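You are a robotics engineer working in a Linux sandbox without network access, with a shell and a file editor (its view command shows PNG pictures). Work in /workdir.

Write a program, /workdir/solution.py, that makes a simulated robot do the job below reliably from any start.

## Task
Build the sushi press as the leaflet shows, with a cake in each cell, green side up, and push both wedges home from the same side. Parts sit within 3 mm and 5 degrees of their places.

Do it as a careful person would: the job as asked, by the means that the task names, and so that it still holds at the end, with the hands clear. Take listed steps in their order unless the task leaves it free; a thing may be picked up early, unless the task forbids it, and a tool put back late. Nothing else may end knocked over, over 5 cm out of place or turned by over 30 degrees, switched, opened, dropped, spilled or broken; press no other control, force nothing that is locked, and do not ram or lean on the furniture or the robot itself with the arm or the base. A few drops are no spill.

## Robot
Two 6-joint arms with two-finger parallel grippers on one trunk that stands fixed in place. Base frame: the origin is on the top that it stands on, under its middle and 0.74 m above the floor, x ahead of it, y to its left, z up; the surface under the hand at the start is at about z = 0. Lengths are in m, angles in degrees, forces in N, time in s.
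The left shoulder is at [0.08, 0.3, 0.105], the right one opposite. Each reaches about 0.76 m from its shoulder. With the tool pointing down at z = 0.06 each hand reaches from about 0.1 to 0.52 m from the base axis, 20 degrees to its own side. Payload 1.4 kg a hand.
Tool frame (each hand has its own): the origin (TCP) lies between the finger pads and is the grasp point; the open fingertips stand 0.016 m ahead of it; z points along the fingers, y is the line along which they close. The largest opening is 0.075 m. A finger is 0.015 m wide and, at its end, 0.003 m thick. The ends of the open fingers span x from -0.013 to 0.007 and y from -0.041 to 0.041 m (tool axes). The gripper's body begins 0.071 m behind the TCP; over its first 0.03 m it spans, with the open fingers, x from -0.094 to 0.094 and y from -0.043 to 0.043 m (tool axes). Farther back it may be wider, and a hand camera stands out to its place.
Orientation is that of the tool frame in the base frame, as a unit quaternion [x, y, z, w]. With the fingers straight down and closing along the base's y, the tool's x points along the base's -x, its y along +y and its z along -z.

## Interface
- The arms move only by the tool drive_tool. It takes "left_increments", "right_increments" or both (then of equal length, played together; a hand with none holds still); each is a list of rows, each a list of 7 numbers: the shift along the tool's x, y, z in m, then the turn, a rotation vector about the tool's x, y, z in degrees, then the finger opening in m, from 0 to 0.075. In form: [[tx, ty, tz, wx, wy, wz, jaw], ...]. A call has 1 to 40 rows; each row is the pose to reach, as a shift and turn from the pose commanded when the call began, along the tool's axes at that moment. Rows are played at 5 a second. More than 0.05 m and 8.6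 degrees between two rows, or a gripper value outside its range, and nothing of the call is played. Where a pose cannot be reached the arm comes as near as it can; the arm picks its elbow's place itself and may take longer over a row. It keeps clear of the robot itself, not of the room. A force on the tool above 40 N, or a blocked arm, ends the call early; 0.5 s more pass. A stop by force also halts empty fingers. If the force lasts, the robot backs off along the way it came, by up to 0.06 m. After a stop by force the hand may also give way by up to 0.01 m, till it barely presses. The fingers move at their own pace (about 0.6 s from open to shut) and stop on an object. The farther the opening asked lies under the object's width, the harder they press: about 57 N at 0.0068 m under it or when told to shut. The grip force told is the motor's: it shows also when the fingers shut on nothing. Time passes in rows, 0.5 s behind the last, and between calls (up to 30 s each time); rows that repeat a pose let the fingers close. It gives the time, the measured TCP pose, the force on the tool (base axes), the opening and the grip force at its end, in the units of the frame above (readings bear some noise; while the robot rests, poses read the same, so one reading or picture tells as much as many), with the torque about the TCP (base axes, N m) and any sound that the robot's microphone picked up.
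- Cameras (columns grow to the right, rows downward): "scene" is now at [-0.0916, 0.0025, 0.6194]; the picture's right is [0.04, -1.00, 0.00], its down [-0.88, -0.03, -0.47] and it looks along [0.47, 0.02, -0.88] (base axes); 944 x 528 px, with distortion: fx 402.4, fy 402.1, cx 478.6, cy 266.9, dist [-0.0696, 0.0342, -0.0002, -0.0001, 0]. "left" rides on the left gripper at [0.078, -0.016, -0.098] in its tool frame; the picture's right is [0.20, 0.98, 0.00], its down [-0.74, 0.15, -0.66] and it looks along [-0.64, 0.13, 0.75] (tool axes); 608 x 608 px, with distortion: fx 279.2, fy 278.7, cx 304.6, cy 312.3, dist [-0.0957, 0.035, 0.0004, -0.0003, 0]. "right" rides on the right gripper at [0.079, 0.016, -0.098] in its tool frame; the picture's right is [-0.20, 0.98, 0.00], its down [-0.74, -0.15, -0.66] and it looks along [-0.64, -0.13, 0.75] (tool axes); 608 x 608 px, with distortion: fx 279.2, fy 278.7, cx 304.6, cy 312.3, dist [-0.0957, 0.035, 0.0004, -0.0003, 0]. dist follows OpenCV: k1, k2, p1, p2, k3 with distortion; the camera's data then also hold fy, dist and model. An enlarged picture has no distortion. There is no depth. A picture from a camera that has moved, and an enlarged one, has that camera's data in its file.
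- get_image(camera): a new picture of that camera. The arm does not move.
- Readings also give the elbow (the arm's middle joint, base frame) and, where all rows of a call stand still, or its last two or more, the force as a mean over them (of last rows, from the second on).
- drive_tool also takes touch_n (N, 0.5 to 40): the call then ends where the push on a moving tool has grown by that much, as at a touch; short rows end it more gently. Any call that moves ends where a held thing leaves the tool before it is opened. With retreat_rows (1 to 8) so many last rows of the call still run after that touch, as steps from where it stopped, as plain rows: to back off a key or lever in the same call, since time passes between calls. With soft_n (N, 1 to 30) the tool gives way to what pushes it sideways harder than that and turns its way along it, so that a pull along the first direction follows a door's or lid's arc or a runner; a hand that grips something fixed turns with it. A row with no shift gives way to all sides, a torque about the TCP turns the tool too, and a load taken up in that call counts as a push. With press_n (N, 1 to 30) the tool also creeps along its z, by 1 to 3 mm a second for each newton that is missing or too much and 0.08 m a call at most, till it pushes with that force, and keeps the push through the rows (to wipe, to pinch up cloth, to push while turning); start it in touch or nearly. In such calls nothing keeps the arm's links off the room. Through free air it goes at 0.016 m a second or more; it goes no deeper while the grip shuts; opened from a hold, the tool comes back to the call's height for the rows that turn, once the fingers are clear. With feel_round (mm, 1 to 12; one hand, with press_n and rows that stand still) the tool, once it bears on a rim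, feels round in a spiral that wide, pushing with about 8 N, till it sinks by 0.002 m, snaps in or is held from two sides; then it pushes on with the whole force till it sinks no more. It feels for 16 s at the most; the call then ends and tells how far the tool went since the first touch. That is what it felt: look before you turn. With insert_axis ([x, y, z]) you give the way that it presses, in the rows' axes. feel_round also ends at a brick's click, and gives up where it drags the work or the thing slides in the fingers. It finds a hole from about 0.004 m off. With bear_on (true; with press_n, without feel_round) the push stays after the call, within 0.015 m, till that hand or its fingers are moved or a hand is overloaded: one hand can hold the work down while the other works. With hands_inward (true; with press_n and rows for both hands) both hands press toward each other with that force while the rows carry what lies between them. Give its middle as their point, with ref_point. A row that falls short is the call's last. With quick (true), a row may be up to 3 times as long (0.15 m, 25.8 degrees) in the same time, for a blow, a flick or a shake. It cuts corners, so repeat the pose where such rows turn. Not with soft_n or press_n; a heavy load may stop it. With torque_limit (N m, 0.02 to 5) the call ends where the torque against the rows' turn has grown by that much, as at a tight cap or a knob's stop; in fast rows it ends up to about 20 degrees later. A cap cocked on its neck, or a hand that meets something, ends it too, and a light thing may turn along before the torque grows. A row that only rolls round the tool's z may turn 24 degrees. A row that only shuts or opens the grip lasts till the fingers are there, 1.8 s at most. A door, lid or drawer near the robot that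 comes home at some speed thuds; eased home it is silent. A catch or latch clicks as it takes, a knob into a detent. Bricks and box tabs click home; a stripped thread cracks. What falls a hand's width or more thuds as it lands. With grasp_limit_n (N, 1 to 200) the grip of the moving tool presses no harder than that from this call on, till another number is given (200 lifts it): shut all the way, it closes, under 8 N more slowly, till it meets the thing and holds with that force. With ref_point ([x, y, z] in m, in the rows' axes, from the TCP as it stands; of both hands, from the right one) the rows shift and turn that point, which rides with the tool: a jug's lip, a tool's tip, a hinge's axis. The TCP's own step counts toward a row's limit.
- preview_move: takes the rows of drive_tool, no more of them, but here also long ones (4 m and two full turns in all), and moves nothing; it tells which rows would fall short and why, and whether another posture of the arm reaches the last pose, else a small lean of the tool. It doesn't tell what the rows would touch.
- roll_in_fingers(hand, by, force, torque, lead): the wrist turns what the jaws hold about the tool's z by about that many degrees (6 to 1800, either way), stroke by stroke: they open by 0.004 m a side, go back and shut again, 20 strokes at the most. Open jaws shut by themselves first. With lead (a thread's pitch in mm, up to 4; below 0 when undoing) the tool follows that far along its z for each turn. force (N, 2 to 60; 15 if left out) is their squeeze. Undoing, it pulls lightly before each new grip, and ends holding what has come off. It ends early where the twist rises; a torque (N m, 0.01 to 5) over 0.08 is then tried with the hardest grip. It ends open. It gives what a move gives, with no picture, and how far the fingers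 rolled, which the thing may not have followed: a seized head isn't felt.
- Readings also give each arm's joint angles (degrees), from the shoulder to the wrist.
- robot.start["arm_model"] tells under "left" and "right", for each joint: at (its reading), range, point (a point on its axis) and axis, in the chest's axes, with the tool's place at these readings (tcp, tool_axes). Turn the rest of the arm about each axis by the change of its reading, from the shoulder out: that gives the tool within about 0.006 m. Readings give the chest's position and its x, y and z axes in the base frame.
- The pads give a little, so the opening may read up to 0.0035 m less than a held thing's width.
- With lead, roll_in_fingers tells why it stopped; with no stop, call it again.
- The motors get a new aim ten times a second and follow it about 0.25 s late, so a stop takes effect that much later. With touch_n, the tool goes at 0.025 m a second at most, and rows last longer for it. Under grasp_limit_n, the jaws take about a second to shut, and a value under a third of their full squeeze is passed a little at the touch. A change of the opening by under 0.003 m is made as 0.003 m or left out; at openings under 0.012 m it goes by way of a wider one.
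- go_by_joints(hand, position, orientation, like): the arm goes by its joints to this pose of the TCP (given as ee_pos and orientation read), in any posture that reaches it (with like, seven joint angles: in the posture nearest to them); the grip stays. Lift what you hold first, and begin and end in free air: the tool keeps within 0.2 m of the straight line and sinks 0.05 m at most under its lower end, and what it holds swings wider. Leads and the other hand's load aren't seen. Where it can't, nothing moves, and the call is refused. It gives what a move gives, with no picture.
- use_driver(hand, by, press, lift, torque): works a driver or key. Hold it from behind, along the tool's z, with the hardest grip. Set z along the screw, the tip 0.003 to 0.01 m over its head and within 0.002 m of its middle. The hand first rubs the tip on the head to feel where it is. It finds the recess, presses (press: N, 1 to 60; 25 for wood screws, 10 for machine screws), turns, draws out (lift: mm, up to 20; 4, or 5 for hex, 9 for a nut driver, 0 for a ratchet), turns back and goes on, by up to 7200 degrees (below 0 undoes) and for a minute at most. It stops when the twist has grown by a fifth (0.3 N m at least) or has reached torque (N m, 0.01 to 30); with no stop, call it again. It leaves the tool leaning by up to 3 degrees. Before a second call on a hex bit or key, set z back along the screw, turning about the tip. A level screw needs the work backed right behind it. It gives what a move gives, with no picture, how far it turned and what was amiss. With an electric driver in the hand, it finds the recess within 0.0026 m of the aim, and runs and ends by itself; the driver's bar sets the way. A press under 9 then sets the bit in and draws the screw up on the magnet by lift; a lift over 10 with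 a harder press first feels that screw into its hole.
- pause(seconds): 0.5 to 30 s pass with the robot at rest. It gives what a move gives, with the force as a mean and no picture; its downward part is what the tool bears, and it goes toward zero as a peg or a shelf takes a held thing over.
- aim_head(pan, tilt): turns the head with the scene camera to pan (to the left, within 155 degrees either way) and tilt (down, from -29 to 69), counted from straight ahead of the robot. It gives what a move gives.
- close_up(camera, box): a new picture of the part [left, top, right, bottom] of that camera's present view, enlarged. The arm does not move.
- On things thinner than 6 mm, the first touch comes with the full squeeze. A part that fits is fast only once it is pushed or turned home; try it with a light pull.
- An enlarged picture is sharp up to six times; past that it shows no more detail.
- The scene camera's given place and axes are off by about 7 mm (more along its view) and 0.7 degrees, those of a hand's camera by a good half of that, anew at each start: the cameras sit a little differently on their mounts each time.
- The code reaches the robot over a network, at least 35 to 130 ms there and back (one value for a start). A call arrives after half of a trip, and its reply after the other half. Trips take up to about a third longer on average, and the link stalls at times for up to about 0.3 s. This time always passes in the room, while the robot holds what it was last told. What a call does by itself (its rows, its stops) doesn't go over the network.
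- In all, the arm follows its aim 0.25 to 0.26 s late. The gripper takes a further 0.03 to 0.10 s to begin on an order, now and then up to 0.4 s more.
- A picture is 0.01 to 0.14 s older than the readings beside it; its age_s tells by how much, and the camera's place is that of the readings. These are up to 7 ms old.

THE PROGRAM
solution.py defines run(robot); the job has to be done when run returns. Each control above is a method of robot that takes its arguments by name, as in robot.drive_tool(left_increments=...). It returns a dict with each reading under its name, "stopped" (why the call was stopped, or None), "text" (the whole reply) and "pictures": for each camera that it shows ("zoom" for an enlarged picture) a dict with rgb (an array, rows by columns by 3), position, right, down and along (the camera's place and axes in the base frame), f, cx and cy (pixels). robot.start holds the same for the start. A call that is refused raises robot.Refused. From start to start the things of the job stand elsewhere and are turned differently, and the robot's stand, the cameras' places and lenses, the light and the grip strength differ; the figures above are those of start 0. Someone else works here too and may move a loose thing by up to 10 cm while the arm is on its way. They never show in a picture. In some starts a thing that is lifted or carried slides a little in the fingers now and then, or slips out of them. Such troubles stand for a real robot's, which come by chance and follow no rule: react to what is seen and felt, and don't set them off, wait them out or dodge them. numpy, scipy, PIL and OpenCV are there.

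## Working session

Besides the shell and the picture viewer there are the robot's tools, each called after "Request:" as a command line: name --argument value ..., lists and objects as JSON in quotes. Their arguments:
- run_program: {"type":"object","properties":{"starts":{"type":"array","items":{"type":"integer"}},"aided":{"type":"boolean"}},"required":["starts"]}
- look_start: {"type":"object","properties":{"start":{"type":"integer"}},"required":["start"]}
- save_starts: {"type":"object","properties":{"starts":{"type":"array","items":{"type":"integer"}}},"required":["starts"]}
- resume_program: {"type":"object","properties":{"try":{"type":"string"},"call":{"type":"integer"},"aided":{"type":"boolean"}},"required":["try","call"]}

Start 0 reads:
time_s: 0.0
left_ee_pos: [0.3988, 0.2974, 0.1233]
left_orientation: [-0.001, 1.0, -0.002, 0.002]
left_contact_force: [-0.3, 0.1, 0.2]
left_moment: [0.03, 0.02, -0.01]
left_gripper_width: 0.0751
left_gripper_force: 0.2
left_joint angles: [0.3, 24.8, 0.0, 74.7, 80.4, 89.8, 0.4]
left_elbow: [0.1911, 0.299, 0.3451]
right_ee_pos: [0.3973, -0.2984, 0.1309]
right_orientation: [0.002, 1.0, 0.001, -0.001]
right_contact_force: [-0.6, -0.2, -0.5]
right_moment: [0.01, 0.0, 0.02]
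right_gripper_width: 0.0751
right_gripper_force: 0.1
right_joint angles: [0.2, 24.9, 0.0, 72.8, 82.5, 89.9, 0.4]
right_elbow: [0.1908, -0.3002, 0.345]
chest position: [-0.0001, -0.0002, 0.105]
chest axes: [[1.0, 0.0, 0.0], [0.0, 1.0, 0.0], [0.0, 0.0, 1.0]]
head pan, tilt: [2.1, 61.8]
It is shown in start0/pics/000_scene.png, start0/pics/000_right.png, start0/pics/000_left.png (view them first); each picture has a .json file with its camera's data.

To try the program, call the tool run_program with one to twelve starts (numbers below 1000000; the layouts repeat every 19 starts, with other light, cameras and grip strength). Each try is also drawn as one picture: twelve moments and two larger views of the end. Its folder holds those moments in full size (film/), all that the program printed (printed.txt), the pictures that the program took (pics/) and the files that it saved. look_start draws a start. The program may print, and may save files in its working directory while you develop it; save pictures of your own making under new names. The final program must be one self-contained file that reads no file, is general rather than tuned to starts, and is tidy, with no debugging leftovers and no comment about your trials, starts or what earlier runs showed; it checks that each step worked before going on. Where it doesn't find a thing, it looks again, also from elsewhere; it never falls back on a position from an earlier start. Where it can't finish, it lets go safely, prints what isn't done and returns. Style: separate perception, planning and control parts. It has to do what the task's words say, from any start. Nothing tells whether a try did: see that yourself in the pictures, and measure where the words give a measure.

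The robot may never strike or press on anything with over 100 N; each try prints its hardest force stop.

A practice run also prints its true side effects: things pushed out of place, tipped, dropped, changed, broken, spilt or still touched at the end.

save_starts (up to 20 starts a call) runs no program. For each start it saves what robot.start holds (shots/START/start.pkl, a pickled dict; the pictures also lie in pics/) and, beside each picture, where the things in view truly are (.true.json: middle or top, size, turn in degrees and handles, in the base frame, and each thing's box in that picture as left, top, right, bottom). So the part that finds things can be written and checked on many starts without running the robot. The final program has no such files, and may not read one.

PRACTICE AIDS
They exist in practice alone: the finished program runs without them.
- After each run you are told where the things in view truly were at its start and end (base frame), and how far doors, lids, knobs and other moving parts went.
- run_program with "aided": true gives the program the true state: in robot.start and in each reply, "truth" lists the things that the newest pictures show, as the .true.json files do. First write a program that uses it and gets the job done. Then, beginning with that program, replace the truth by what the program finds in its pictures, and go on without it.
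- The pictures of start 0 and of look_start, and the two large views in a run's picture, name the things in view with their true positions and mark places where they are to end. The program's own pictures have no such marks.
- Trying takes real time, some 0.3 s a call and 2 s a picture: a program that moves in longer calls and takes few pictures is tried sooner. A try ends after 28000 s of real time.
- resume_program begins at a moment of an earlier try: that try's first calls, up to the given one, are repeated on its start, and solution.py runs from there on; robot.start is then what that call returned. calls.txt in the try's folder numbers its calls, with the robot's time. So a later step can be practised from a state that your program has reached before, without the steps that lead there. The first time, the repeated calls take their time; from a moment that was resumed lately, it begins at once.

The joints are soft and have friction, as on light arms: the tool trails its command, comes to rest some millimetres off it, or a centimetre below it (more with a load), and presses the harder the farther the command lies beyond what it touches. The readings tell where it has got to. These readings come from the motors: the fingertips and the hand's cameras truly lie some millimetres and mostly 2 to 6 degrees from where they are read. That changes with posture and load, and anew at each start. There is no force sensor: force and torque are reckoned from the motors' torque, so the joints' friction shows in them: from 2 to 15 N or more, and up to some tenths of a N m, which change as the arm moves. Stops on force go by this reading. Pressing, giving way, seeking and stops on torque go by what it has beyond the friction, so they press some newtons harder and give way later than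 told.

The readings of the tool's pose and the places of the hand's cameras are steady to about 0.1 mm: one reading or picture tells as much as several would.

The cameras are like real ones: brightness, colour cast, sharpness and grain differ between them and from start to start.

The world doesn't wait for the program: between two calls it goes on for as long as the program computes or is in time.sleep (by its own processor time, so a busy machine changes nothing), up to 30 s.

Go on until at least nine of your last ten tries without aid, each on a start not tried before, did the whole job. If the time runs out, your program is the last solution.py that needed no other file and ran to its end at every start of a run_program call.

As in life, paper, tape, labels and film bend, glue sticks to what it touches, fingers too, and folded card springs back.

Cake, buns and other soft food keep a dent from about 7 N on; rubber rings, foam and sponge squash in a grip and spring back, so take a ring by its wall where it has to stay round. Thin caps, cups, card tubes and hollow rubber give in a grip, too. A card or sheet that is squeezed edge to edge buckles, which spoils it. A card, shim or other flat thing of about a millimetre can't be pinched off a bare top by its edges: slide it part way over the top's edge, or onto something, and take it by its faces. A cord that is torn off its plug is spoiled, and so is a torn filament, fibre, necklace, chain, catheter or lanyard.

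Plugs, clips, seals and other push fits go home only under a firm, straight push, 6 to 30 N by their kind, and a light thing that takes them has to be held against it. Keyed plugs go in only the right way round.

```bash
cd /workdir; ls -laR . | head -50; cat start0/pics/*.json; nproc; free -g; python3 -V; pip list 2>/dev/null
```

```text
.:
total 16
drwxr-xr-x  4 agent agent 4096 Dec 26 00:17 .
drwxr-xr-x 22 root  root  4096 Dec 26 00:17 ..
drwxr-xr-x  2 agent agent 4096 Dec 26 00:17 pics
drwxr-xr-x  3 agent agent 4096 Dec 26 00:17 start0

./pics:
total 8
drwxr-xr-x 2 agent agent 4096 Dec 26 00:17 .
drwxr-xr-x 4 agent agent 4096 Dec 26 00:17 ..

./start0:
total 12
drwxr-xr-x 3 agent agent 4096 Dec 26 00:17 .
drwxr-xr-x 4 agent agent 4096 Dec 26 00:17 ..
drwxr-xr-x 2 agent agent 4096 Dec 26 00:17 pics

./start0/pics:
total 1632
drwxr-xr-x 2 agent agent   4096 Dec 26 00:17 .
drwxr-xr-x 3 agent agent   4096 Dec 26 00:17 ..
-rw-r--r-- 1 agent agent    276 Jan  1  1970 000_left.json
-rw-r--r-- 1 agent agent 479771 Jan  1  1970 000_left.png
-rw-r--r-- 1 agent agent    275 Jan  1  1970 000_right.json
-rw-r--r-- 1 agent agent 400765 Jan  1  1970 000_right.png
-rw-r--r-- 1 agent agent    279 Jan  1  1970 000_scene.json
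-rw-r--r-- 1 agent agent 765409 Jan  1  1970 000_scene.png
{"position": [0.3198, 0.2812, 0.2205], "right": [-0.2038, 0.979, -0.0044], "down": [0.7369, 0.1564, 0.6577], "along": [0.6445, 0.1308, -0.7533], "f": 279.2, "cx": 304.6, "cy": 312.3, "fy": 278.7, "dist": [-0.0957, 0.035, 0.0004, -0.0003, 0], "model": "radial", "age_s": 0.111}{"position": [0.3193, -0.2824, 0.2291], "right": [0.2069, 0.9784, 0.0005], "down": [0.7396, -0.1567, 0.6544], "along": [0.6404, -0.135, -0.756], "f": 279.2, "cx": 304.6, "cy": 312.3, "fy": 278.7, "dist": [-0.0957, 0.035, 0.0004, -0.0003, 0], "model": "radial", "age_s": 0.13}{"position": [-0.0916, 0.0025, 0.6194], "right": [0.0368, -0.9993, 0.0], "down": [-0.8805, -0.0324, -0.4729], "along": [0.4726, 0.0174, -0.8811], "f": 402.4, "cx": 478.6, "cy": 266.9, "fy": 402.1, "dist": [-0.0696, 0.0342, -0.0002, -0.0001, 0], "model": "radial", "age_s": 0.127}2
               total        used        free      shared  buff/cache   available
Mem:               3           0           3           0           0           3
Swap:              0           0           0
Python 3.13.15
```

View /workdir/start0/pics/000_scene.png

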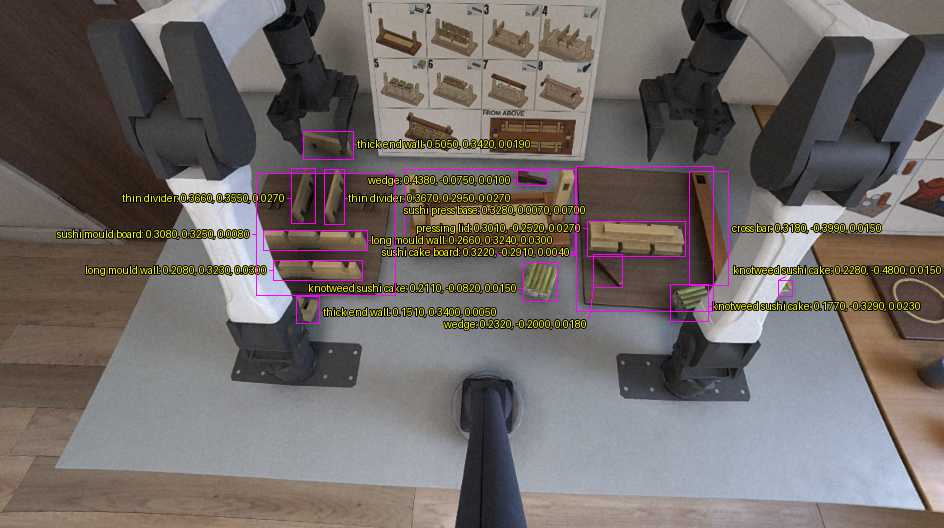

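View /workdir/start0/pics/000_right.png

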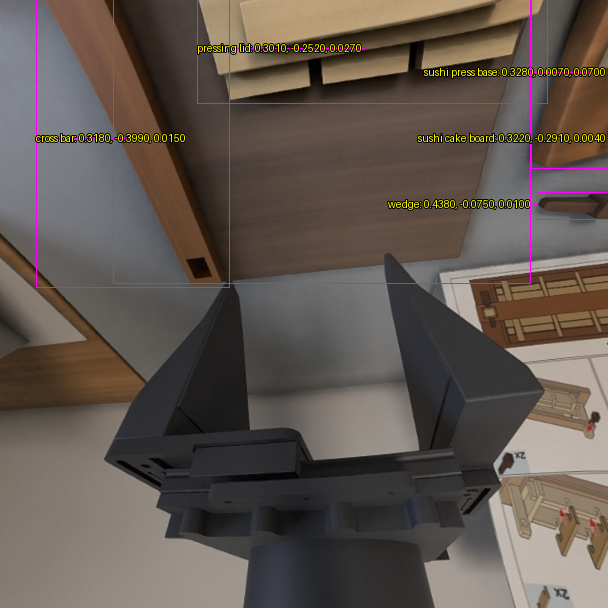

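View /workdir/start0/pics/000_left.png

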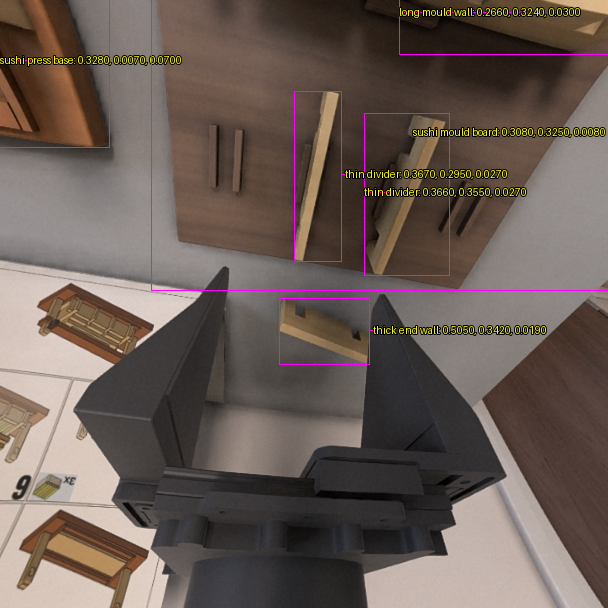

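Request:
save_starts --starts '[0,1,2,3,4,5,6,7,8,9,10,11,12,13,14,15,16,17,18]'

```text
shots/0: start.pkl, pics/000_scene.true.json, pics/000_right.true.json, pics/000_left.true.json
shots/1: start.pkl, pics/000_scene.true.json, pics/000_right.true.json, pics/000_left.true.json
shots/2: start.pkl, pics/000_scene.true.json, pics/000_right.true.json, pics/000_left.true.json
shots/3: start.pkl, pics/000_scene.true.json, pics/000_right.true.json, pics/000_left.true.json
shots/4: start.pkl, pics/000_scene.true.json, pics/000_right.true.json, pics/000_left.true.json
shots/5: start.pkl, pics/000_scene.true.json, pics/000_right.true.json, pics/000_left.true.json
shots/6: start.pkl, pics/000_scene.true.json, pics/000_right.true.json, pics/000_left.true.json
shots/7: start.pkl, pics/000_scene.true.json, pics/000_right.true.json, pics/000_left.true.json
shots/8: start.pkl, pics/000_scene.true.json, pics/000_right.true.json, pics/000_left.true.json
shots/9: start.pkl, pics/000_scene.true.json, pics/000_right.true.json, pics/000_left.true.json
shots/10: start.pkl, pics/000_scene.true.json, pics/000_right.true.json, pics/000_left.true.json
shots/11: start.pkl, pics/000_scene.true.json, pics/000_right.true.json, pics/000_left.true.json
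shots/12: start.pkl, pics/000_scene.true.json, pics/000_right.true.json, pics/000_left.true.json
shots/13: start.pkl, pics/000_scene.true.json, pics/000_right.true.json, pics/000_left.true.json
shots/14: start.pkl, pics/000_scene.true.json, pics/000_right.true.json, pics/000_left.true.json
shots/15: start.pkl, pics/000_scene.true.json, pics/000_right.true.json, pics/000_left.true.json
shots/16: start.pkl, pics/000_scene.true.json, pics/000_right.true.json, pics/000_left.true.json
shots/17: start.pkl, pics/000_scene.true.json, pics/000_right.true.json, pics/000_left.true.json
shots/18: start.pkl, pics/000_scene.true.json, pics/000_right.true.json, pics/000_left.true.json
```

View /workdir/shots/0/pics/000_scene.png

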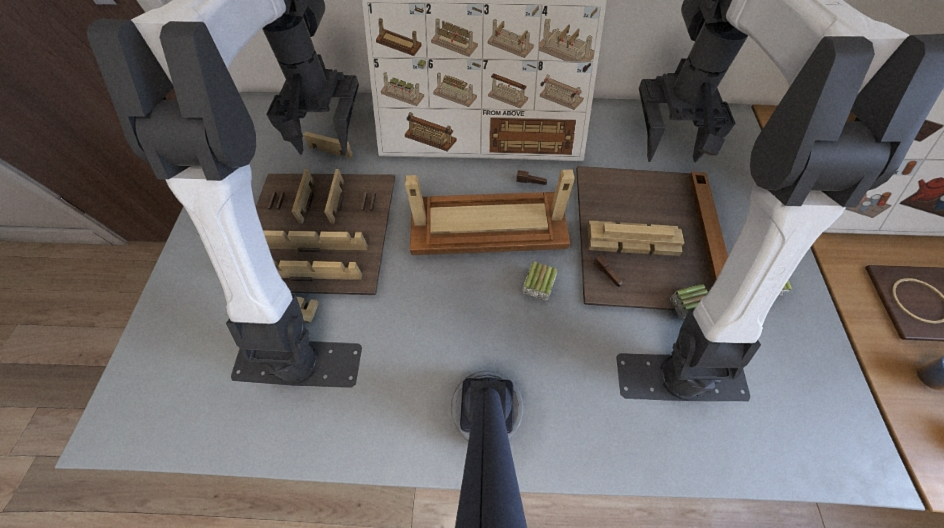

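```bash
cd /workdir; mkdir -p dev; python3 - <<'E'
import json
for s in range(19):
    T={}
    for c in ['scene','left','right']:
        for t in json.load(open(f'shots/{s}/pics/000_{c}.true.json'))['things']:
            T.setdefault((t['name'],tuple(t['centre'])),t)
    print('--- start',s,len(T), json.load(open(f'shots/{s}/pics/000_scene.json'))['position'])
    for k in sorted(T):
        t=T[k]
        print(f"{t['name'][:20]:20s}",t['centre'],t['size'],t['yaw'],t['tilt'],t['foot_top_z'], {a:b for a,b in t.items() if a not in('name','centre','size','yaw','tilt','foot_top_z','box')} or '')
E
```

```text
--- start 0 16 [-0.0916, 0.0025, 0.6194]
cross bar            [0.318, -0.399, 0.015] [0.282, 0.03, 0.014] -2.0 0 [0.008, 0.022] 
knotweed sushi cake  [0.177, -0.329, 0.023] [0.045, 0.05, 0.03] -164.0 0 [0.008, 0.038] 
knotweed sushi cake  [0.211, -0.082, 0.015] [0.045, 0.05, 0.03] -108.0 0 [0.0, 0.03] 
knotweed sushi cake  [0.228, -0.48, 0.015] [0.045, 0.05, 0.03] 92.0 0 [0.0, 0.03] 
long mould wall      [0.208, 0.323, 0.03] [0.206, 0.01, 0.044] -89.0 0 [0.008, 0.052] 
long mould wall      [0.266, 0.324, 0.03] [0.206, 0.01, 0.044] -89.0 0 [0.008, 0.052] 
pressing lid         [0.301, -0.252, 0.027] [0.162, 0.054, 0.038] -92.0 0 [0.008, 0.046] 
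sushi cake board     [0.322, -0.291, 0.004] [0.26, 0.3, 0.008] -92.0 0 [0.0, 0.008] 
sushi mould board    [0.308, 0.325, 0.008] [0.26, 0.26, 0.016] -89.0 0 [0.0, 0.016] 
sushi press base     [0.328, 0.007, 0.07] [0.28, 0.116, 0.14] -85.0 0 [0.0, 0.14] 
thick end wall       [0.151, 0.34, 0.005] [0.1, 0.01, 0.038] -98.0 90 [0.0, 0.01] 
thick end wall       [0.505, 0.342, 0.019] [0.1, 0.01, 0.038] 73.0 0 [0.0, 0.038] 
thin divider         [0.366, 0.355, 0.027] [0.1, 0.006, 0.038] 1.0 0 [0.008, 0.046] 
thin divider         [0.367, 0.295, 0.027] [0.1, 0.006, 0.038] 1.0 0 [0.008, 0.046] 
wedge                [0.232, -0.2, 0.018] [0.014, 0.06, 0.02] 128.0 0 [0.008, 0.028] 
wedge                [0.438, -0.075, 0.01] [0.014, 0.06, 0.02] 171.0 0 [0.0, 0.02] 
--- start 1 16 [-0.0942, -0.0058, 0.6172]
cross bar            [0.206, -0.491, 0.007] [0.282, 0.03, 0.014] -162.0 0 [0.0, 0.014] 
knotweed sushi cake  [0.088, -0.145, 0.015] [0.045, 0.05, 0.03] -53.0 0 [0.0, 0.03] 
knotweed sushi cake  [0.215, 0.049, 0.015] [0.045, 0.05, 0.03] 142.0 0 [0.0, 0.03] 
knotweed sushi cake  [0.239, -0.373, 0.023] [0.045, 0.05, 0.03] -69.0 0 [0.008, 0.038] 
long mould wall      [0.22, 0.307, 0.03] [0.206, 0.01, 0.044] -92.0 0 [0.008, 0.052] 
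long mould wall      [0.278, 0.305, 0.03] [0.206, 0.01, 0.044] -92.0 0 [0.008, 0.052] 
pressing lid         [0.317, -0.224, 0.027] [0.162, 0.054, 0.038] 51.0 0 [0.008, 0.046] 
sushi cake board     [0.315, -0.292, 0.004] [0.26, 0.3, 0.008] -90.0 0 [0.0, 0.008] 
sushi mould board    [0.32, 0.303, 0.008] [0.26, 0.26, 0.016] -92.0 0 [0.0, 0.016] 
sushi press base     [0.325, 0.01, 0.07] [0.28, 0.116, 0.14] -90.0 0 [0.0, 0.14] 
thick end wall       [0.415, 0.505, 0.019] [0.1, 0.01, 0.038] -35.0 0 [0.0, 0.038] 
thick end wall       [0.479, 0.363, 0.024] [0.1, 0.01, 0.038] 174.0 6 [0.0, 0.049] 
thin divider         [0.377, 0.271, 0.027] [0.1, 0.006, 0.038] -2.0 0 [0.008, 0.046] 
thin divider         [0.38, 0.331, 0.027] [0.1, 0.006, 0.038] -2.0 0 [0.008, 0.046] 
wedge                [0.431, -0.103, 0.01] [0.014, 0.06, 0.02] 165.0 0 [0.0, 0.02] 
wedge                [0.463, -0.3, 0.018] [0.014, 0.06, 0.02] -38.0 0 [0.008, 0.028] 
--- start 2 16 [-0.099, -0.0177, 0.6151]
cross bar            [0.182, -0.615, 0.007] [0.282, 0.03, 0.014] -163.0 0 [0.0, 0.014] 
knotweed sushi cake  [0.207, -0.242, 0.022] [0.045, 0.05, 0.03] 70.0 16 [0.0, 0.045] 
knotweed sushi cake  [0.289, -0.479, 0.023] [0.045, 0.05, 0.03] 139.0 0 [0.008, 0.038] 
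knotweed sushi cake  [0.383, -0.279, 0.023] [0.045, 0.05, 0.03] 102.0 0 [0.008, 0.038] 
long mould wall      [0.215, 0.212, 0.03] [0.206, 0.01, 0.044] -90.0 0 [0.008, 0.052] 
long mould wall      [0.273, 0.212, 0.03] [0.206, 0.01, 0.044] -90.0 0 [0.008, 0.052] 
pressing lid         [0.296, -0.338, 0.027] [0.162, 0.054, 0.038] -90.0 0 [0.008, 0.046] 
sushi cake board     [0.319, -0.376, 0.004] [0.26, 0.3, 0.008] -90.0 0 [0.0, 0.008] 
sushi mould board    [0.315, 0.212, 0.008] [0.26, 0.26, 0.016] -90.0 0 [0.0, 0.016] 
sushi press base     [0.325, -0.09, 0.07] [0.28, 0.116, 0.14] -90.0 0 [0.0, 0.14] 
thick end wall       [0.197, 0.008, 0.019] [0.1, 0.01, 0.038] -36.0 0 [0.0, 0.038] 
thick end wall       [0.504, 0.234, 0.019] [0.1, 0.01, 0.038] -97.0 0 [0.0, 0.038] 
thin divider         [0.373, 0.182, 0.027] [0.1, 0.006, 0.038] 0.0 0 [0.008, 0.046] 
thin divider         [0.373, 0.242, 0.027] [0.1, 0.006, 0.038] 0.0 0 [0.008, 0.046] 
wedge                [0.212, -0.128, 0.01] [0.014, 0.06, 0.02] 8.0 0 [0.0, 0.02] 
wedge                [0.365, -0.48, 0.018] [0.014, 0.06, 0.02] 94.0 0 [0.008, 0.028] 
--- start 3 16 [-0.079, -0.0067, 0.6336]
cross bar            [0.293, -0.482, 0.007] [0.282, 0.03, 0.014] 179.0 0 [0.0, 0.014] 
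knotweed sushi cake  [0.161, -0.188, 0.02] [0.045, 0.05, 0.03] 12.0 10 [0.0, 0.039] 
knotweed sushi cake  [0.396, -0.361, 0.023] [0.045, 0.05, 0.03] -4.0 0 [0.008, 0.038] 
knotweed sushi cake  [0.47, -0.332, 0.023] [0.045, 0.05, 0.03] 85.0 0 [0.008, 0.038] 
long mould wall      [0.265, 0.312, 0.03] [0.206, 0.01, 0.044] -90.0 0 [0.008, 0.052] 
long mould wall      [0.323, 0.312, 0.03] [0.206, 0.01, 0.044] -90.0 0 [0.008, 0.052] 
pressing lid         [0.321, -0.3, 0.027] [0.162, 0.054, 0.038] -97.0 0 [0.008, 0.046] 
sushi cake board     [0.33, -0.308, 0.004] [0.26, 0.3, 0.008] -91.0 0 [0.0, 0.008] 
sushi mould board    [0.365, 0.312, 0.008] [0.26, 0.26, 0.016] -90.0 0 [0.0, 0.016] 
sushi press base     [0.375, 0.01, 0.07] [0.28, 0.116, 0.14] -90.0 0 [0.0, 0.14] 
sushi press leaflet  [0.624, 0.02, 0.133] [0.42, 0.193, 0.265] -87.0 0 [0.0, 0.265] 
thick end wall       [0.209, 0.101, 0.019] [0.1, 0.01, 0.038] 85.0 0 [0.0, 0.038] 
thick end wall       [0.554, 0.351, 0.019] [0.1, 0.01, 0.038] 136.0 0 [0.0, 0.038] 
thin divider         [0.423, 0.282, 0.027] [0.1, 0.006, 0.038] 0.0 0 [0.008, 0.046] 
thin divider         [0.423, 0.342, 0.027] [0.1, 0.006, 0.038] 0.0 0 [0.008, 0.046] 
wedge                [0.249, 0.018, 0.01] [0.014, 0.06, 0.02] -72.0 0 [0.0, 0.02] 
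--- start 4 16 [-0.0863, -0.0054, 0.6247]
cross bar            [0.365, -0.4, 0.015] [0.282, 0.03, 0.014] 0.0 0 [0.008, 0.022] 
knotweed sushi cake  [0.231, -0.471, 0.015] [0.045, 0.05, 0.03] -109.0 0 [0.0, 0.03] 
knotweed sushi cake  [0.25, -0.004, 0.015] [0.045, 0.05, 0.03] -73.0 0 [0.0, 0.03] 
knotweed sushi cake  [0.495, -0.177, 0.023] [0.045, 0.05, 0.03] 125.0 0 [0.008, 0.038] 
long mould wall      [0.274, 0.3, 0.03] [0.206, 0.01, 0.044] -93.0 0 [0.008, 0.052] 
long mould wall      [0.332, 0.297, 0.03] [0.206, 0.01, 0.044] -93.0 0 [0.008, 0.052] 
pressing lid         [0.343, -0.254, 0.027] [0.162, 0.054, 0.038] -90.0 0 [0.008, 0.046] 
sushi cake board     [0.365, -0.292, 0.004] [0.26, 0.3, 0.008] -90.0 0 [0.0, 0.008] 
sushi mould board    [0.374, 0.295, 0.008] [0.26, 0.26, 0.016] -93.0 0 [0.0, 0.016] 
sushi press base     [0.382, 0.0, 0.07] [0.28, 0.116, 0.14] -92.0 0 [0.0, 0.14] 
thick end wall       [0.443, 0.49, 0.019] [0.1, 0.01, 0.038] -34.0 0 [0.0, 0.038] 
thick end wall       [0.473, 0.186, 0.027] [0.1, 0.01, 0.038] -157.0 0 [0.008, 0.046] 
thin divider         [0.43, 0.261, 0.027] [0.1, 0.006, 0.038] -3.0 0 [0.008, 0.046] 
thin divider         [0.433, 0.321, 0.027] [0.1, 0.006, 0.038] -3.0 0 [0.008, 0.046] 
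wedge                [0.165, -0.153, 0.01] [0.014, 0.06, 0.02] 61.0 0 [0.0, 0.02] 
wedge                [0.498, -0.262, 0.018] [0.014, 0.06, 0.02] 64.0 0 [0.008, 0.028] 
--- start 5 16 [-0.09, -0.0247, 0.6251]
cross bar            [0.172, -0.461, 0.013] [0.282, 0.03, 0.014] -4.0 2 [0.0, 0.026] 
knotweed sushi cake  [0.235, -0.287, 0.023] [0.045, 0.05, 0.03] -28.0 0 [0.008, 0.038] 
knotweed sushi cake  [0.257, -0.161, 0.015] [0.045, 0.05, 0.03] -61.0 0 [0.0, 0.03] 
knotweed sushi cake  [0.275, -0.377, 0.023] [0.045, 0.05, 0.03] 95.0 0 [0.008, 0.038] 
long mould wall      [0.266, 0.27, 0.03] [0.206, 0.01, 0.044] -79.0 0 [0.008, 0.052] 
long mould wall      [0.323, 0.281, 0.03] [0.206, 0.01, 0.044] -79.0 0 [0.008, 0.052] 
pressing lid         [0.358, -0.276, 0.027] [0.162, 0.054, 0.038] 82.0 0 [0.008, 0.046] 
sushi cake board     [0.365, -0.342, 0.004] [0.26, 0.3, 0.008] -90.0 0 [0.0, 0.008] 
sushi mould board    [0.364, 0.289, 0.008] [0.26, 0.26, 0.016] -79.0 0 [0.0, 0.016] 
sushi press base     [0.376, -0.03, 0.07] [0.28, 0.116, 0.14] -88.0 0 [0.0, 0.14] 
thick end wall       [0.434, 0.419, 0.027] [0.1, 0.01, 0.038] 175.0 0 [0.008, 0.046] 
thick end wall       [0.471, 0.309, 0.027] [0.1, 0.01, 0.038] 5.0 0 [0.008, 0.046] 
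thin divider         [0.415, 0.329, 0.027] [0.1, 0.006, 0.038] 11.0 0 [0.008, 0.046] 
thin divider         [0.426, 0.271, 0.027] [0.1, 0.006, 0.038] 11.0 0 [0.008, 0.046] 
wedge                [0.464, -0.301, 0.018] [0.014, 0.06, 0.02] 82.0 0 [0.008, 0.028] 
wedge                [0.484, -0.458, 0.018] [0.014, 0.06, 0.02] -122.0 0 [0.008, 0.028] 
--- start 6 16 [-0.0791, -0.0034, 0.6331]
cross bar            [0.373, -0.445, 0.015] [0.282, 0.03, 0.014] -1.0 0 [0.008, 0.022] 
knotweed sushi cake  [0.141, -0.132, 0.015] [0.045, 0.05, 0.03] -119.0 0 [0.0, 0.03] 
knotweed sushi cake  [0.263, -0.537, 0.015] [0.045, 0.05, 0.03] -102.0 0 [0.0, 0.03] 
knotweed sushi cake  [0.485, -0.258, 0.023] [0.045, 0.05, 0.03] 176.0 0 [0.008, 0.038] 
long mould wall      [0.285, 0.267, 0.03] [0.206, 0.01, 0.044] -84.0 0 [0.008, 0.052] 
long mould wall      [0.343, 0.273, 0.03] [0.206, 0.01, 0.044] -84.0 0 [0.008, 0.052] 
pressing lid         [0.353, -0.298, 0.027] [0.162, 0.054, 0.038] -91.0 0 [0.008, 0.046] 
sushi cake board     [0.375, -0.337, 0.004] [0.26, 0.3, 0.008] -91.0 0 [0.0, 0.008] 
sushi mould board    [0.385, 0.277, 0.008] [0.26, 0.26, 0.016] -84.0 0 [0.0, 0.016] 
sushi press base     [0.375, -0.04, 0.07] [0.28, 0.116, 0.14] -90.0 0 [0.0, 0.14] 
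thick end wall       [0.169, 0.342, 0.019] [0.1, 0.01, 0.038] -130.0 0 [0.0, 0.038] 
thick end wall       [0.254, 0.054, 0.019] [0.1, 0.01, 0.038] -90.0 0 [0.0, 0.038] 
thin divider         [0.439, 0.313, 0.027] [0.1, 0.006, 0.038] 6.0 0 [0.008, 0.046] 
thin divider         [0.445, 0.253, 0.027] [0.1, 0.006, 0.038] 6.0 0 [0.008, 0.046] 
wedge                [0.265, -0.134, 0.01] [0.014, 0.06, 0.02] 46.0 0 [0.0, 0.02] 
wedge                [0.466, -0.123, 0.01] [0.014, 0.06, 0.02] -177.0 0 [0.0, 0.02] 
--- start 7 16 [-0.085, -0.0153, 0.6276]
cross bar            [0.397, -0.509, 0.012] [0.282, 0.03, 0.014] 162.0 5 [0.0, 0.024] 
knotweed sushi cake  [0.231, -0.414, 0.023] [0.045, 0.05, 0.03] -91.0 0 [0.008, 0.038] 
knotweed sushi cake  [0.248, -0.218, 0.023] [0.045, 0.05, 0.03] 135.0 0 [0.008, 0.038] 
knotweed sushi cake  [0.261, 0.0, 0.015] [0.045, 0.05, 0.03] 151.0 0 [0.0, 0.03] 
long mould wall      [0.265, 0.262, 0.03] [0.206, 0.01, 0.044] -90.0 0 [0.008, 0.052] 
long mould wall      [0.323, 0.262, 0.03] [0.206, 0.01, 0.044] -90.0 0 [0.008, 0.052] 
pressing lid         [0.36, -0.282, 0.027] [0.162, 0.054, 0.038] 89.0 0 [0.008, 0.046] 
sushi cake board     [0.365, -0.342, 0.004] [0.26, 0.3, 0.008] -90.0 0 [0.0, 0.008] 
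sushi mould board    [0.365, 0.262, 0.008] [0.26, 0.26, 0.016] -90.0 0 [0.0, 0.016] 
sushi press base     [0.375, -0.04, 0.07] [0.28, 0.116, 0.14] -90.0 0 [0.0, 0.14] 
thick end wall       [0.384, 0.159, 0.027] [0.1, 0.01, 0.038] -120.0 0 [0.008, 0.046] 
thick end wall       [0.617, 0.364, 0.019] [0.1, 0.01, 0.038] -67.0 0 [0.0, 0.038] 
thin divider         [0.423, 0.232, 0.027] [0.1, 0.006, 0.038] 0.0 0 [0.008, 0.046] 
thin divider         [0.423, 0.292, 0.027] [0.1, 0.006, 0.038] 0.0 0 [0.008, 0.046] 
wedge                [0.437, -0.249, 0.018] [0.014, 0.06, 0.02] 61.0 0 [0.008, 0.028] 
wedge                [0.511, -0.233, 0.018] [0.014, 0.06, 0.02] -15.0 0 [0.008, 0.028] 
--- start 8 16 [-0.0828, -0.0104, 0.6292]
cross bar            [0.418, -0.518, 0.007] [0.282, 0.03, 0.014] 6.0 0 [0.0, 0.014] 
knotweed sushi cake  [0.206, -0.125, 0.015] [0.045, 0.05, 0.03] 129.0 0 [0.0, 0.03] 
knotweed sushi cake  [0.219, -0.292, 0.023] [0.045, 0.05, 0.03] 180.0 0 [0.008, 0.038] 
knotweed sushi cake  [0.436, -0.223, 0.023] [0.045, 0.05, 0.03] 15.0 0 [0.008, 0.038] 
long mould wall      [0.288, 0.273, 0.03] [0.206, 0.01, 0.044] -86.0 0 [0.008, 0.052] 
long mould wall      [0.346, 0.277, 0.03] [0.206, 0.01, 0.044] -86.0 0 [0.008, 0.052] 
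pressing lid         [0.343, -0.304, 0.027] [0.162, 0.054, 0.038] -90.0 0 [0.008, 0.046] 
sushi cake board     [0.365, -0.342, 0.004] [0.26, 0.3, 0.008] -90.0 0 [0.0, 0.008] 
sushi mould board    [0.388, 0.28, 0.008] [0.26, 0.26, 0.016] -86.0 0 [0.0, 0.016] 
sushi press base     [0.376, -0.029, 0.07] [0.28, 0.116, 0.14] -90.0 0 [0.0, 0.14] 
thick end wall       [0.18, 0.079, 0.019] [0.1, 0.01, 0.038] 2.0 0 [0.0, 0.038] 
thick end wall       [0.489, 0.453, 0.005] [0.1, 0.01, 0.038] -161.0 90 [0.0, 0.01] 
thin divider         [0.444, 0.313, 0.027] [0.1, 0.006, 0.038] 4.0 0 [0.008, 0.046] 
thin divider         [0.448, 0.253, 0.027] [0.1, 0.006, 0.038] 4.0 0 [0.008, 0.046] 
wedge                [0.233, -0.186, 0.01] [0.014, 0.06, 0.02] 85.0 0 [0.0, 0.02] 
wedge                [0.483, -0.435, 0.018] [0.014, 0.06, 0.02] -126.0 0 [0.008, 0.028] 
--- start 9 16 [-0.0872, -0.0133, 0.6249]
cross bar            [0.304, -0.545, 0.007] [0.282, 0.03, 0.014] -173.0 0 [0.0, 0.014] 
knotweed sushi cake  [0.138, -0.141, 0.015] [0.045, 0.05, 0.03] 126.0 0 [0.0, 0.03] 
knotweed sushi cake  [0.255, -0.135, 0.015] [0.045, 0.05, 0.03] 169.0 0 [0.0, 0.03] 
knotweed sushi cake  [0.27, -0.338, 0.023] [0.045, 0.05, 0.03] 78.0 0 [0.008, 0.038] 
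long mould wall      [0.266, 0.284, 0.03] [0.206, 0.01, 0.044] -93.0 0 [0.008, 0.052] 
long mould wall      [0.324, 0.281, 0.03] [0.206, 0.01, 0.044] -93.0 0 [0.008, 0.052] 
pressing lid         [0.351, -0.295, 0.027] [0.162, 0.054, 0.038] -91.0 0 [0.008, 0.046] 
sushi cake board     [0.372, -0.333, 0.004] [0.26, 0.3, 0.008] -91.0 0 [0.0, 0.008] 
sushi mould board    [0.366, 0.278, 0.008] [0.26, 0.26, 0.016] -93.0 0 [0.0, 0.016] 
sushi press base     [0.378, -0.033, 0.07] [0.28, 0.116, 0.14] -97.0 0 [0.0, 0.14] 
thick end wall       [0.225, 0.064, 0.019] [0.1, 0.01, 0.038] 21.0 0 [0.0, 0.038] 
thick end wall       [0.406, 0.435, 0.005] [0.1, 0.01, 0.038] 175.0 90 [0.0, 0.01] 
thin divider         [0.422, 0.245, 0.027] [0.1, 0.006, 0.038] -3.0 0 [0.008, 0.046] 
thin divider         [0.426, 0.305, 0.027] [0.1, 0.006, 0.038] -3.0 0 [0.008, 0.046] 
wedge                [0.464, -0.365, 0.018] [0.014, 0.06, 0.02] 135.0 0 [0.008, 0.028] 
wedge                [0.494, -0.29, 0.018] [0.014, 0.06, 0.02] 95.0 0 [0.008, 0.028] 
--- start 10 16 [-0.0865, -0.0144, 0.6258]
cross bar            [0.48, -0.62, 0.007] [0.282, 0.03, 0.014] -145.0 0 [0.0, 0.014] 
knotweed sushi cake  [0.074, -0.467, 0.015] [0.045, 0.05, 0.03] 22.0 0 [0.0, 0.03] 
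knotweed sushi cake  [0.207, -0.251, 0.015] [0.045, 0.05, 0.03] 107.0 0 [0.0, 0.03] 
knotweed sushi cake  [0.221, -0.068, 0.015] [0.045, 0.05, 0.03] 37.0 0 [0.0, 0.03] 
long mould wall      [0.265, 0.162, 0.03] [0.206, 0.01, 0.044] -90.0 0 [0.008, 0.052] 
long mould wall      [0.323, 0.162, 0.03] [0.206, 0.01, 0.044] -90.0 0 [0.008, 0.052] 
pressing lid         [0.343, -0.404, 0.027] [0.162, 0.054, 0.038] -90.0 0 [0.008, 0.046] 
sushi cake board     [0.365, -0.442, 0.004] [0.26, 0.3, 0.008] -90.0 0 [0.0, 0.008] 
sushi mould board    [0.365, 0.162, 0.008] [0.26, 0.26, 0.016] -90.0 0 [0.0, 0.016] 
sushi press base     [0.375, -0.14, 0.07] [0.28, 0.116, 0.14] -90.0 0 [0.0, 0.14] 
thick end wall       [0.238, 0.159, 0.027] [0.1, 0.01, 0.038] 95.0 0 [0.008, 0.046] 
thick end wall       [0.346, 0.386, 0.019] [0.1, 0.01, 0.038] -3.0 0 [0.0, 0.038] 
thin divider         [0.423, 0.132, 0.027] [0.1, 0.006, 0.038] 0.0 0 [0.008, 0.046] 
thin divider         [0.423, 0.192, 0.027] [0.1, 0.006, 0.038] 0.0 0 [0.008, 0.046] 
wedge                [0.43, -0.395, 0.018] [0.014, 0.06, 0.02] -105.0 0 [0.008, 0.028] 
wedge                [0.53, -0.299, 0.007] [0.014, 0.06, 0.02] -83.0 90 [0.0, 0.014] 
--- start 11 16 [-0.0821, 0.0081, 0.6297]
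cross bar            [0.365, -0.35, 0.015] [0.282, 0.03, 0.014] 0.0 0 [0.008, 0.022] 
knotweed sushi cake  [0.219, 0.131, 0.015] [0.045, 0.05, 0.03] 165.0 0 [0.0, 0.03] 
knotweed sushi cake  [0.248, -0.108, 0.022] [0.045, 0.05, 0.03] 16.0 16 [0.0, 0.045] 
knotweed sushi cake  [0.359, -0.459, 0.015] [0.045, 0.05, 0.03] -170.0 0 [0.0, 0.03] 
long mould wall      [0.264, 0.355, 0.03] [0.206, 0.01, 0.044] -91.0 0 [0.008, 0.052] 
long mould wall      [0.322, 0.354, 0.03] [0.206, 0.01, 0.044] -91.0 0 [0.008, 0.052] 
pressing lid         [0.346, -0.177, 0.027] [0.162, 0.054, 0.038] -96.0 0 [0.008, 0.046] 
sushi cake board     [0.365, -0.242, 0.004] [0.26, 0.3, 0.008] -90.0 0 [0.0, 0.008] 
sushi mould board    [0.364, 0.353, 0.008] [0.26, 0.26, 0.016] -91.0 0 [0.0, 0.016] 
sushi press base     [0.375, 0.06, 0.07] [0.28, 0.116, 0.14] -90.0 0 [0.0, 0.14] 
thick end wall       [0.34, 0.561, 0.019] [0.1, 0.01, 0.038] -39.0 0 [0.0, 0.038] 
thick end wall       [0.48, 0.246, 0.027] [0.1, 0.01, 0.038] 60.0 0 [0.008, 0.046] 
thin divider         [0.422, 0.322, 0.027] [0.1, 0.006, 0.038] -1.0 0 [0.008, 0.046] 
thin divider         [0.423, 0.382, 0.027] [0.1, 0.006, 0.038] -1.0 0 [0.008, 0.046] 
wedge                [0.429, -0.404, 0.01] [0.014, 0.06, 0.02] -92.0 0 [0.0, 0.02] 
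wedge                [0.53, -0.266, 0.015] [0.014, 0.06, 0.02] -46.0 13 [-0.001, 0.03] 
--- start 12 16 [-0.0857, -0.014, 0.6265]
cross bar            [0.365, -0.5, 0.015] [0.282, 0.03, 0.014] 0.0 0 [0.008, 0.022] 
knotweed sushi cake  [0.209, -0.205, 0.015] [0.045, 0.05, 0.03] 1.0 0 [0.0, 0.03] 
knotweed sushi cake  [0.276, -0.379, 0.023] [0.045, 0.05, 0.03] -92.0 0 [0.008, 0.038] 
knotweed sushi cake  [0.426, -0.587, 0.015] [0.045, 0.05, 0.03] 58.0 0 [0.0, 0.03] 
long mould wall      [0.291, 0.202, 0.03] [0.206, 0.01, 0.044] -89.0 0 [0.008, 0.052] 
long mould wall      [0.349, 0.203, 0.03] [0.206, 0.01, 0.044] -89.0 0 [0.008, 0.052] 
pressing lid         [0.343, -0.354, 0.027] [0.162, 0.054, 0.038] -90.0 0 [0.008, 0.046] 
sushi cake board     [0.365, -0.392, 0.004] [0.26, 0.3, 0.008] -90.0 0 [0.0, 0.008] 
sushi mould board    [0.391, 0.204, 0.008] [0.26, 0.26, 0.016] -89.0 0 [0.0, 0.016] 
sushi press base     [0.379, -0.094, 0.07] [0.28, 0.116, 0.14] -77.0 0 [0.0, 0.14] 
thick end wall       [0.246, 0.007, 0.019] [0.1, 0.01, 0.038] 118.0 0 [0.0, 0.038] 
thick end wall       [0.553, 0.247, 0.023] [0.1, 0.01, 0.038] -138.0 5 [0.0, 0.047] 
thin divider         [0.449, 0.235, 0.027] [0.1, 0.006, 0.038] 1.0 0 [0.008, 0.046] 
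thin divider         [0.45, 0.175, 0.027] [0.1, 0.006, 0.038] 1.0 0 [0.008, 0.046] 
wedge                [0.419, -0.301, 0.018] [0.014, 0.06, 0.02] 149.0 0 [0.008, 0.028] 
wedge                [0.497, -0.272, 0.018] [0.014, 0.06, 0.02] 172.0 0 [0.008, 0.028] 
--- start 13 16 [-0.0982, -0.0406, 0.6247]
cross bar            [0.38, -0.694, 0.013] [0.282, 0.03, 0.014] 16.0 6 [0.0, 0.025] 
knotweed sushi cake  [0.229, -0.564, 0.023] [0.045, 0.05, 0.03] -83.0 0 [0.008, 0.038] 
knotweed sushi cake  [0.266, -0.241, 0.015] [0.045, 0.05, 0.03] -87.0 0 [0.0, 0.03] 
knotweed sushi cake  [0.486, -0.319, 0.015] [0.045, 0.05, 0.03] -117.0 0 [0.0, 0.03] 
long mould wall      [0.287, 0.052, 0.03] [0.206, 0.01, 0.044] -87.0 0 [0.008, 0.052] 
long mould wall      [0.345, 0.055, 0.03] [0.206, 0.01, 0.044] -87.0 0 [0.008, 0.052] 
pressing lid         [0.346, -0.519, 0.027] [0.162, 0.054, 0.038] 101.0 0 [0.008, 0.046] 
sushi mould board    [0.387, 0.057, 0.008] [0.26, 0.26, 0.016] -87.0 0 [0.0, 0.016] 
sushi press base     [0.375, -0.24, 0.07] [0.28, 0.116, 0.14] -90.0 0 [0.0, 0.14] 
sushi press leaflet  [0.641, -0.227, 0.133] [0.42, 0.193, 0.265] -90.0 0 [0.0, 0.265] 
thick end wall       [0.153, 0.138, 0.019] [0.1, 0.01, 0.038] 31.0 0 [0.0, 0.038] 
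thick end wall       [0.209, -0.172, 0.019] [0.1, 0.01, 0.038] -77.0 0 [0.0, 0.038] 
thin divider         [0.444, 0.09, 0.027] [0.1, 0.006, 0.038] 3.0 0 [0.008, 0.046] 
thin divider         [0.447, 0.03, 0.027] [0.1, 0.006, 0.038] 3.0 0 [0.008, 0.046] 
wedge                [0.114, -0.641, 0.01] [0.014, 0.06, 0.02] 96.0 0 [0.0, 0.02] 
wedge                [0.484, -0.172, 0.01] [0.014, 0.06, 0.02] 33.0 0 [0.0, 0.02] 
--- start 14 16 [-0.0906, -0.0016, 0.6201]
cross bar            [0.432, -0.534, 0.013] [0.282, 0.03, 0.014] 9.0 6 [0.0, 0.025] 
knotweed sushi cake  [0.22, -0.515, 0.019] [0.045, 0.05, 0.03] -82.0 9 [0.0, 0.038] 
knotweed sushi cake  [0.256, -0.085, 0.015] [0.045, 0.05, 0.03] -19.0 0 [0.0, 0.03] 
long mould wall      [0.277, 0.247, 0.03] [0.206, 0.01, 0.044] -87.0 0 [0.008, 0.052] 
long mould wall      [0.335, 0.251, 0.03] [0.206, 0.01, 0.044] -87.0 0 [0.008, 0.052] 
pressing lid         [0.343, -0.333, 0.027] [0.162, 0.054, 0.038] -96.0 0 [0.008, 0.046] 
sushi cake board     [0.361, -0.373, 0.004] [0.26, 0.3, 0.008] -96.0 0 [0.0, 0.008] 
sushi mould board    [0.376, 0.254, 0.008] [0.26, 0.26, 0.016] -87.0 0 [0.0, 0.016] 
sushi press base     [0.375, -0.04, 0.07] [0.28, 0.116, 0.14] -90.0 0 [0.0, 0.14] 
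sushi press leaflet  [0.639, -0.04, 0.133] [0.42, 0.193, 0.265] -90.0 0 [0.0, 0.265] 
thick end wall       [0.154, 0.025, 0.019] [0.1, 0.01, 0.038] 108.0 0 [0.0, 0.038] 
thick end wall       [0.421, 0.453, 0.019] [0.1, 0.01, 0.038] 168.0 0 [0.0, 0.038] 
thin divider         [0.433, 0.287, 0.027] [0.1, 0.006, 0.038] 3.0 0 [0.008, 0.046] 
thin divider         [0.436, 0.227, 0.027] [0.1, 0.006, 0.038] 3.0 0 [0.008, 0.046] 
wedge                [0.24, -0.347, 0.018] [0.014, 0.06, 0.02] 13.0 0 [0.008, 0.028] 
wedge                [0.254, 0.038, 0.01] [0.014, 0.06, 0.02] -14.0 0 [0.0, 0.02] 
--- start 15 16 [-0.0863, -0.0105, 0.6253]
cross bar            [0.293, -0.537, 0.007] [0.282, 0.03, 0.014] 4.0 0 [0.0, 0.014] 
knotweed sushi cake  [0.159, -0.211, 0.019] [0.045, 0.05, 0.03] -59.0 8 [0.0, 0.039] 
knotweed sushi cake  [0.231, -0.053, 0.015] [0.045, 0.05, 0.03] 12.0 0 [0.0, 0.03] 
knotweed sushi cake  [0.444, -0.399, 0.023] [0.045, 0.05, 0.03] 81.0 0 [0.008, 0.038] 
long mould wall      [0.273, 0.249, 0.03] [0.206, 0.01, 0.044] -88.0 0 [0.008, 0.052] 
long mould wall      [0.331, 0.251, 0.03] [0.206, 0.01, 0.044] -88.0 0 [0.008, 0.052] 
pressing lid         [0.292, -0.258, 0.027] [0.162, 0.054, 0.038] -24.0 0 [0.008, 0.046] 
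sushi cake board     [0.327, -0.34, 0.004] [0.26, 0.3, 0.008] -93.0 0 [0.0, 0.008] 
sushi mould board    [0.373, 0.253, 0.008] [0.26, 0.26, 0.016] -88.0 0 [0.0, 0.016] 
sushi press base     [0.375, -0.04, 0.07] [0.28, 0.116, 0.14] -90.0 0 [0.0, 0.14] 
thick end wall       [0.244, 0.051, 0.019] [0.1, 0.01, 0.038] -149.0 0 [0.0, 0.038] 
thick end wall       [0.515, 0.387, 0.025] [0.1, 0.01, 0.038] 3.0 7 [0.0, 0.05] 
thin divider         [0.429, 0.285, 0.027] [0.1, 0.006, 0.038] 2.0 0 [0.008, 0.046] 
thin divider         [0.432, 0.225, 0.027] [0.1, 0.006, 0.038] 2.0 0 [0.008, 0.046] 
wedge                [0.296, -0.41, 0.018] [0.014, 0.06, 0.02] 75.0 0 [0.008, 0.028] 
wedge                [0.49, -0.341, 0.016] [0.014, 0.06, 0.02] -64.0 12 [0.0, 0.032] 
--- start 16 16 [-0.0835, -0.0119, 0.6287]
cross bar            [0.315, -0.45, 0.015] [0.282, 0.03, 0.014] 0.0 0 [0.008, 0.022] 
knotweed sushi cake  [0.105, -0.161, 0.015] [0.045, 0.05, 0.03] -133.0 0 [0.0, 0.03] 
knotweed sushi cake  [0.383, -0.27, 0.023] [0.045, 0.05, 0.03] 2.0 0 [0.008, 0.038] 
knotweed sushi cake  [0.435, -0.195, 0.02] [0.045, 0.05, 0.03] 161.0 10 [0.0, 0.04] 
long mould wall      [0.229, 0.27, 0.03] [0.206, 0.01, 0.044] -88.0 0 [0.008, 0.052] 
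long mould wall      [0.287, 0.272, 0.03] [0.206, 0.01, 0.044] -88.0 0 [0.008, 0.052] 
pressing lid         [0.299, -0.33, 0.027] [0.162, 0.054, 0.038] -104.0 0 [0.008, 0.046] 
sushi cake board     [0.315, -0.342, 0.004] [0.26, 0.3, 0.008] -90.0 0 [0.0, 0.008] 
sushi mould board    [0.329, 0.273, 0.008] [0.26, 0.26, 0.016] -88.0 0 [0.0, 0.016] 
sushi press base     [0.327, -0.038, 0.07] [0.28, 0.116, 0.14] -89.0 0 [0.0, 0.14] 
thick end wall       [0.216, -0.077, 0.019] [0.1, 0.01, 0.038] -75.0 0 [0.0, 0.038] 
thick end wall       [0.344, 0.421, 0.025] [0.1, 0.01, 0.038] -76.0 7 [0.0, 0.05] 
thin divider         [0.386, 0.306, 0.027] [0.1, 0.006, 0.038] 2.0 0 [0.008, 0.046] 
thin divider         [0.388, 0.246, 0.027] [0.1, 0.006, 0.038] 2.0 0 [0.008, 0.046] 
wedge                [0.068, -0.463, 0.01] [0.014, 0.06, 0.02] 61.0 0 [0.0, 0.02] 
wedge                [0.295, -0.53, 0.01] [0.014, 0.06, 0.02] -80.0 0 [0.0, 0.02] 
--- start 17 16 [-0.088, 0.0019, 0.6229]
cross bar            [0.315, -0.45, 0.015] [0.282, 0.03, 0.014] 0.0 0 [0.008, 0.022] 
knotweed sushi cake  [0.138, -0.232, 0.019] [0.045, 0.05, 0.03] -30.0 8 [0.0, 0.039] 
knotweed sushi cake  [0.209, -0.129, 0.015] [0.045, 0.05, 0.03] 133.0 0 [0.0, 0.03] 
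knotweed sushi cake  [0.428, -0.227, 0.023] [0.045, 0.05, 0.03] -101.0 0 [0.008, 0.038] 
long mould wall      [0.225, 0.268, 0.03] [0.206, 0.01, 0.044] -91.0 0 [0.008, 0.052] 
long mould wall      [0.283, 0.267, 0.03] [0.206, 0.01, 0.044] -91.0 0 [0.008, 0.052] 
pressing lid         [0.293, -0.304, 0.027] [0.162, 0.054, 0.038] -90.0 0 [0.008, 0.046] 
sushi cake board     [0.315, -0.342, 0.004] [0.26, 0.3, 0.008] -90.0 0 [0.0, 0.008] 
sushi mould board    [0.325, 0.266, 0.008] [0.26, 0.26, 0.016] -91.0 0 [0.0, 0.016] 
sushi press base     [0.328, -0.036, 0.07] [0.28, 0.116, 0.14] -89.0 0 [0.0, 0.14] 
thick end wall       [0.303, 0.442, 0.005] [0.1, 0.01, 0.038] -144.0 90 [0.0, 0.01] 
thick end wall       [0.442, 0.371, 0.027] [0.1, 0.01, 0.038] 118.0 0 [0.008, 0.046] 
thin divider         [0.383, 0.234, 0.027] [0.1, 0.006, 0.038] -1.0 0 [0.008, 0.046] 
thin divider         [0.384, 0.294, 0.027] [0.1, 0.006, 0.038] -1.0 0 [0.008, 0.046] 
wedge                [0.289, -0.515, 0.01] [0.014, 0.06, 0.02] -106.0 0 [0.0, 0.02] 
wedge                [0.465, -0.354, 0.018] [0.014, 0.06, 0.02] -152.0 0 [0.008, 0.028] 
--- start 18 16 [-0.0867, -0.0161, 0.626]
cross bar            [0.279, -0.519, 0.007] [0.282, 0.03, 0.014] 155.0 0 [0.0, 0.014] 
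knotweed sushi cake  [0.147, -0.191, 0.015] [0.045, 0.05, 0.03] 143.0 0 [0.0, 0.03] 
knotweed sushi cake  [0.201, -0.101, 0.015] [0.045, 0.05, 0.03] -82.0 0 [0.0, 0.03] 
knotweed sushi cake  [0.257, -0.326, 0.023] [0.045, 0.05, 0.03] -92.0 0 [0.008, 0.038] 
long mould wall      [0.266, 0.296, 0.03] [0.206, 0.01, 0.044] -93.0 0 [0.008, 0.052] 
long mould wall      [0.324, 0.292, 0.03] [0.206, 0.01, 0.044] -93.0 0 [0.008, 0.052] 
pressing lid         [0.343, -0.304, 0.027] [0.162, 0.054, 0.038] -90.0 0 [0.008, 0.046] 
sushi cake board     [0.365, -0.342, 0.004] [0.26, 0.3, 0.008] -90.0 0 [0.0, 0.008] 
sushi mould board    [0.366, 0.29, 0.008] [0.26, 0.26, 0.016] -93.0 0 [0.0, 0.016] 
sushi press base     [0.377, -0.033, 0.07] [0.28, 0.116, 0.14] -87.0 0 [0.0, 0.14] 
thick end wall       [0.432, 0.404, 0.027] [0.1, 0.01, 0.038] 1.0 0 [0.008, 0.046] 
thick end wall       [0.487, 0.118, 0.023] [0.1, 0.01, 0.038] -77.0 5 [0.0, 0.047] 
thin divider         [0.422, 0.257, 0.027] [0.1, 0.006, 0.038] -3.0 0 [0.008, 0.046] 
thin divider         [0.426, 0.316, 0.027] [0.1, 0.006, 0.038] -3.0 0 [0.008, 0.046] 
wedge                [0.473, -0.347, 0.018] [0.014, 0.06, 0.02] -123.0 0 [0.008, 0.028] 
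wedge                [0.486, -0.136, 0.01] [0.014, 0.06, 0.02] 54.0 0 [0.0, 0.02] 
```

```bash
cd /workdir; python3 - <<'E'
import cv2,numpy as np
ims=[cv2.imread(f'shots/{s}/pics/000_scene.png') for s in range(19)]
ims.append(ims[0]*0)
for k in range(4):
    g=ims[1+k*6:1+k*6+6]
    if len(g)<6: break
    m=np.vstack([np.hstack(g[i*2:i*2+2]) for i in range(3)])
    cv2.imwrite(f'dev/m{k}.png',m)
E
```

```text
(no output)
```

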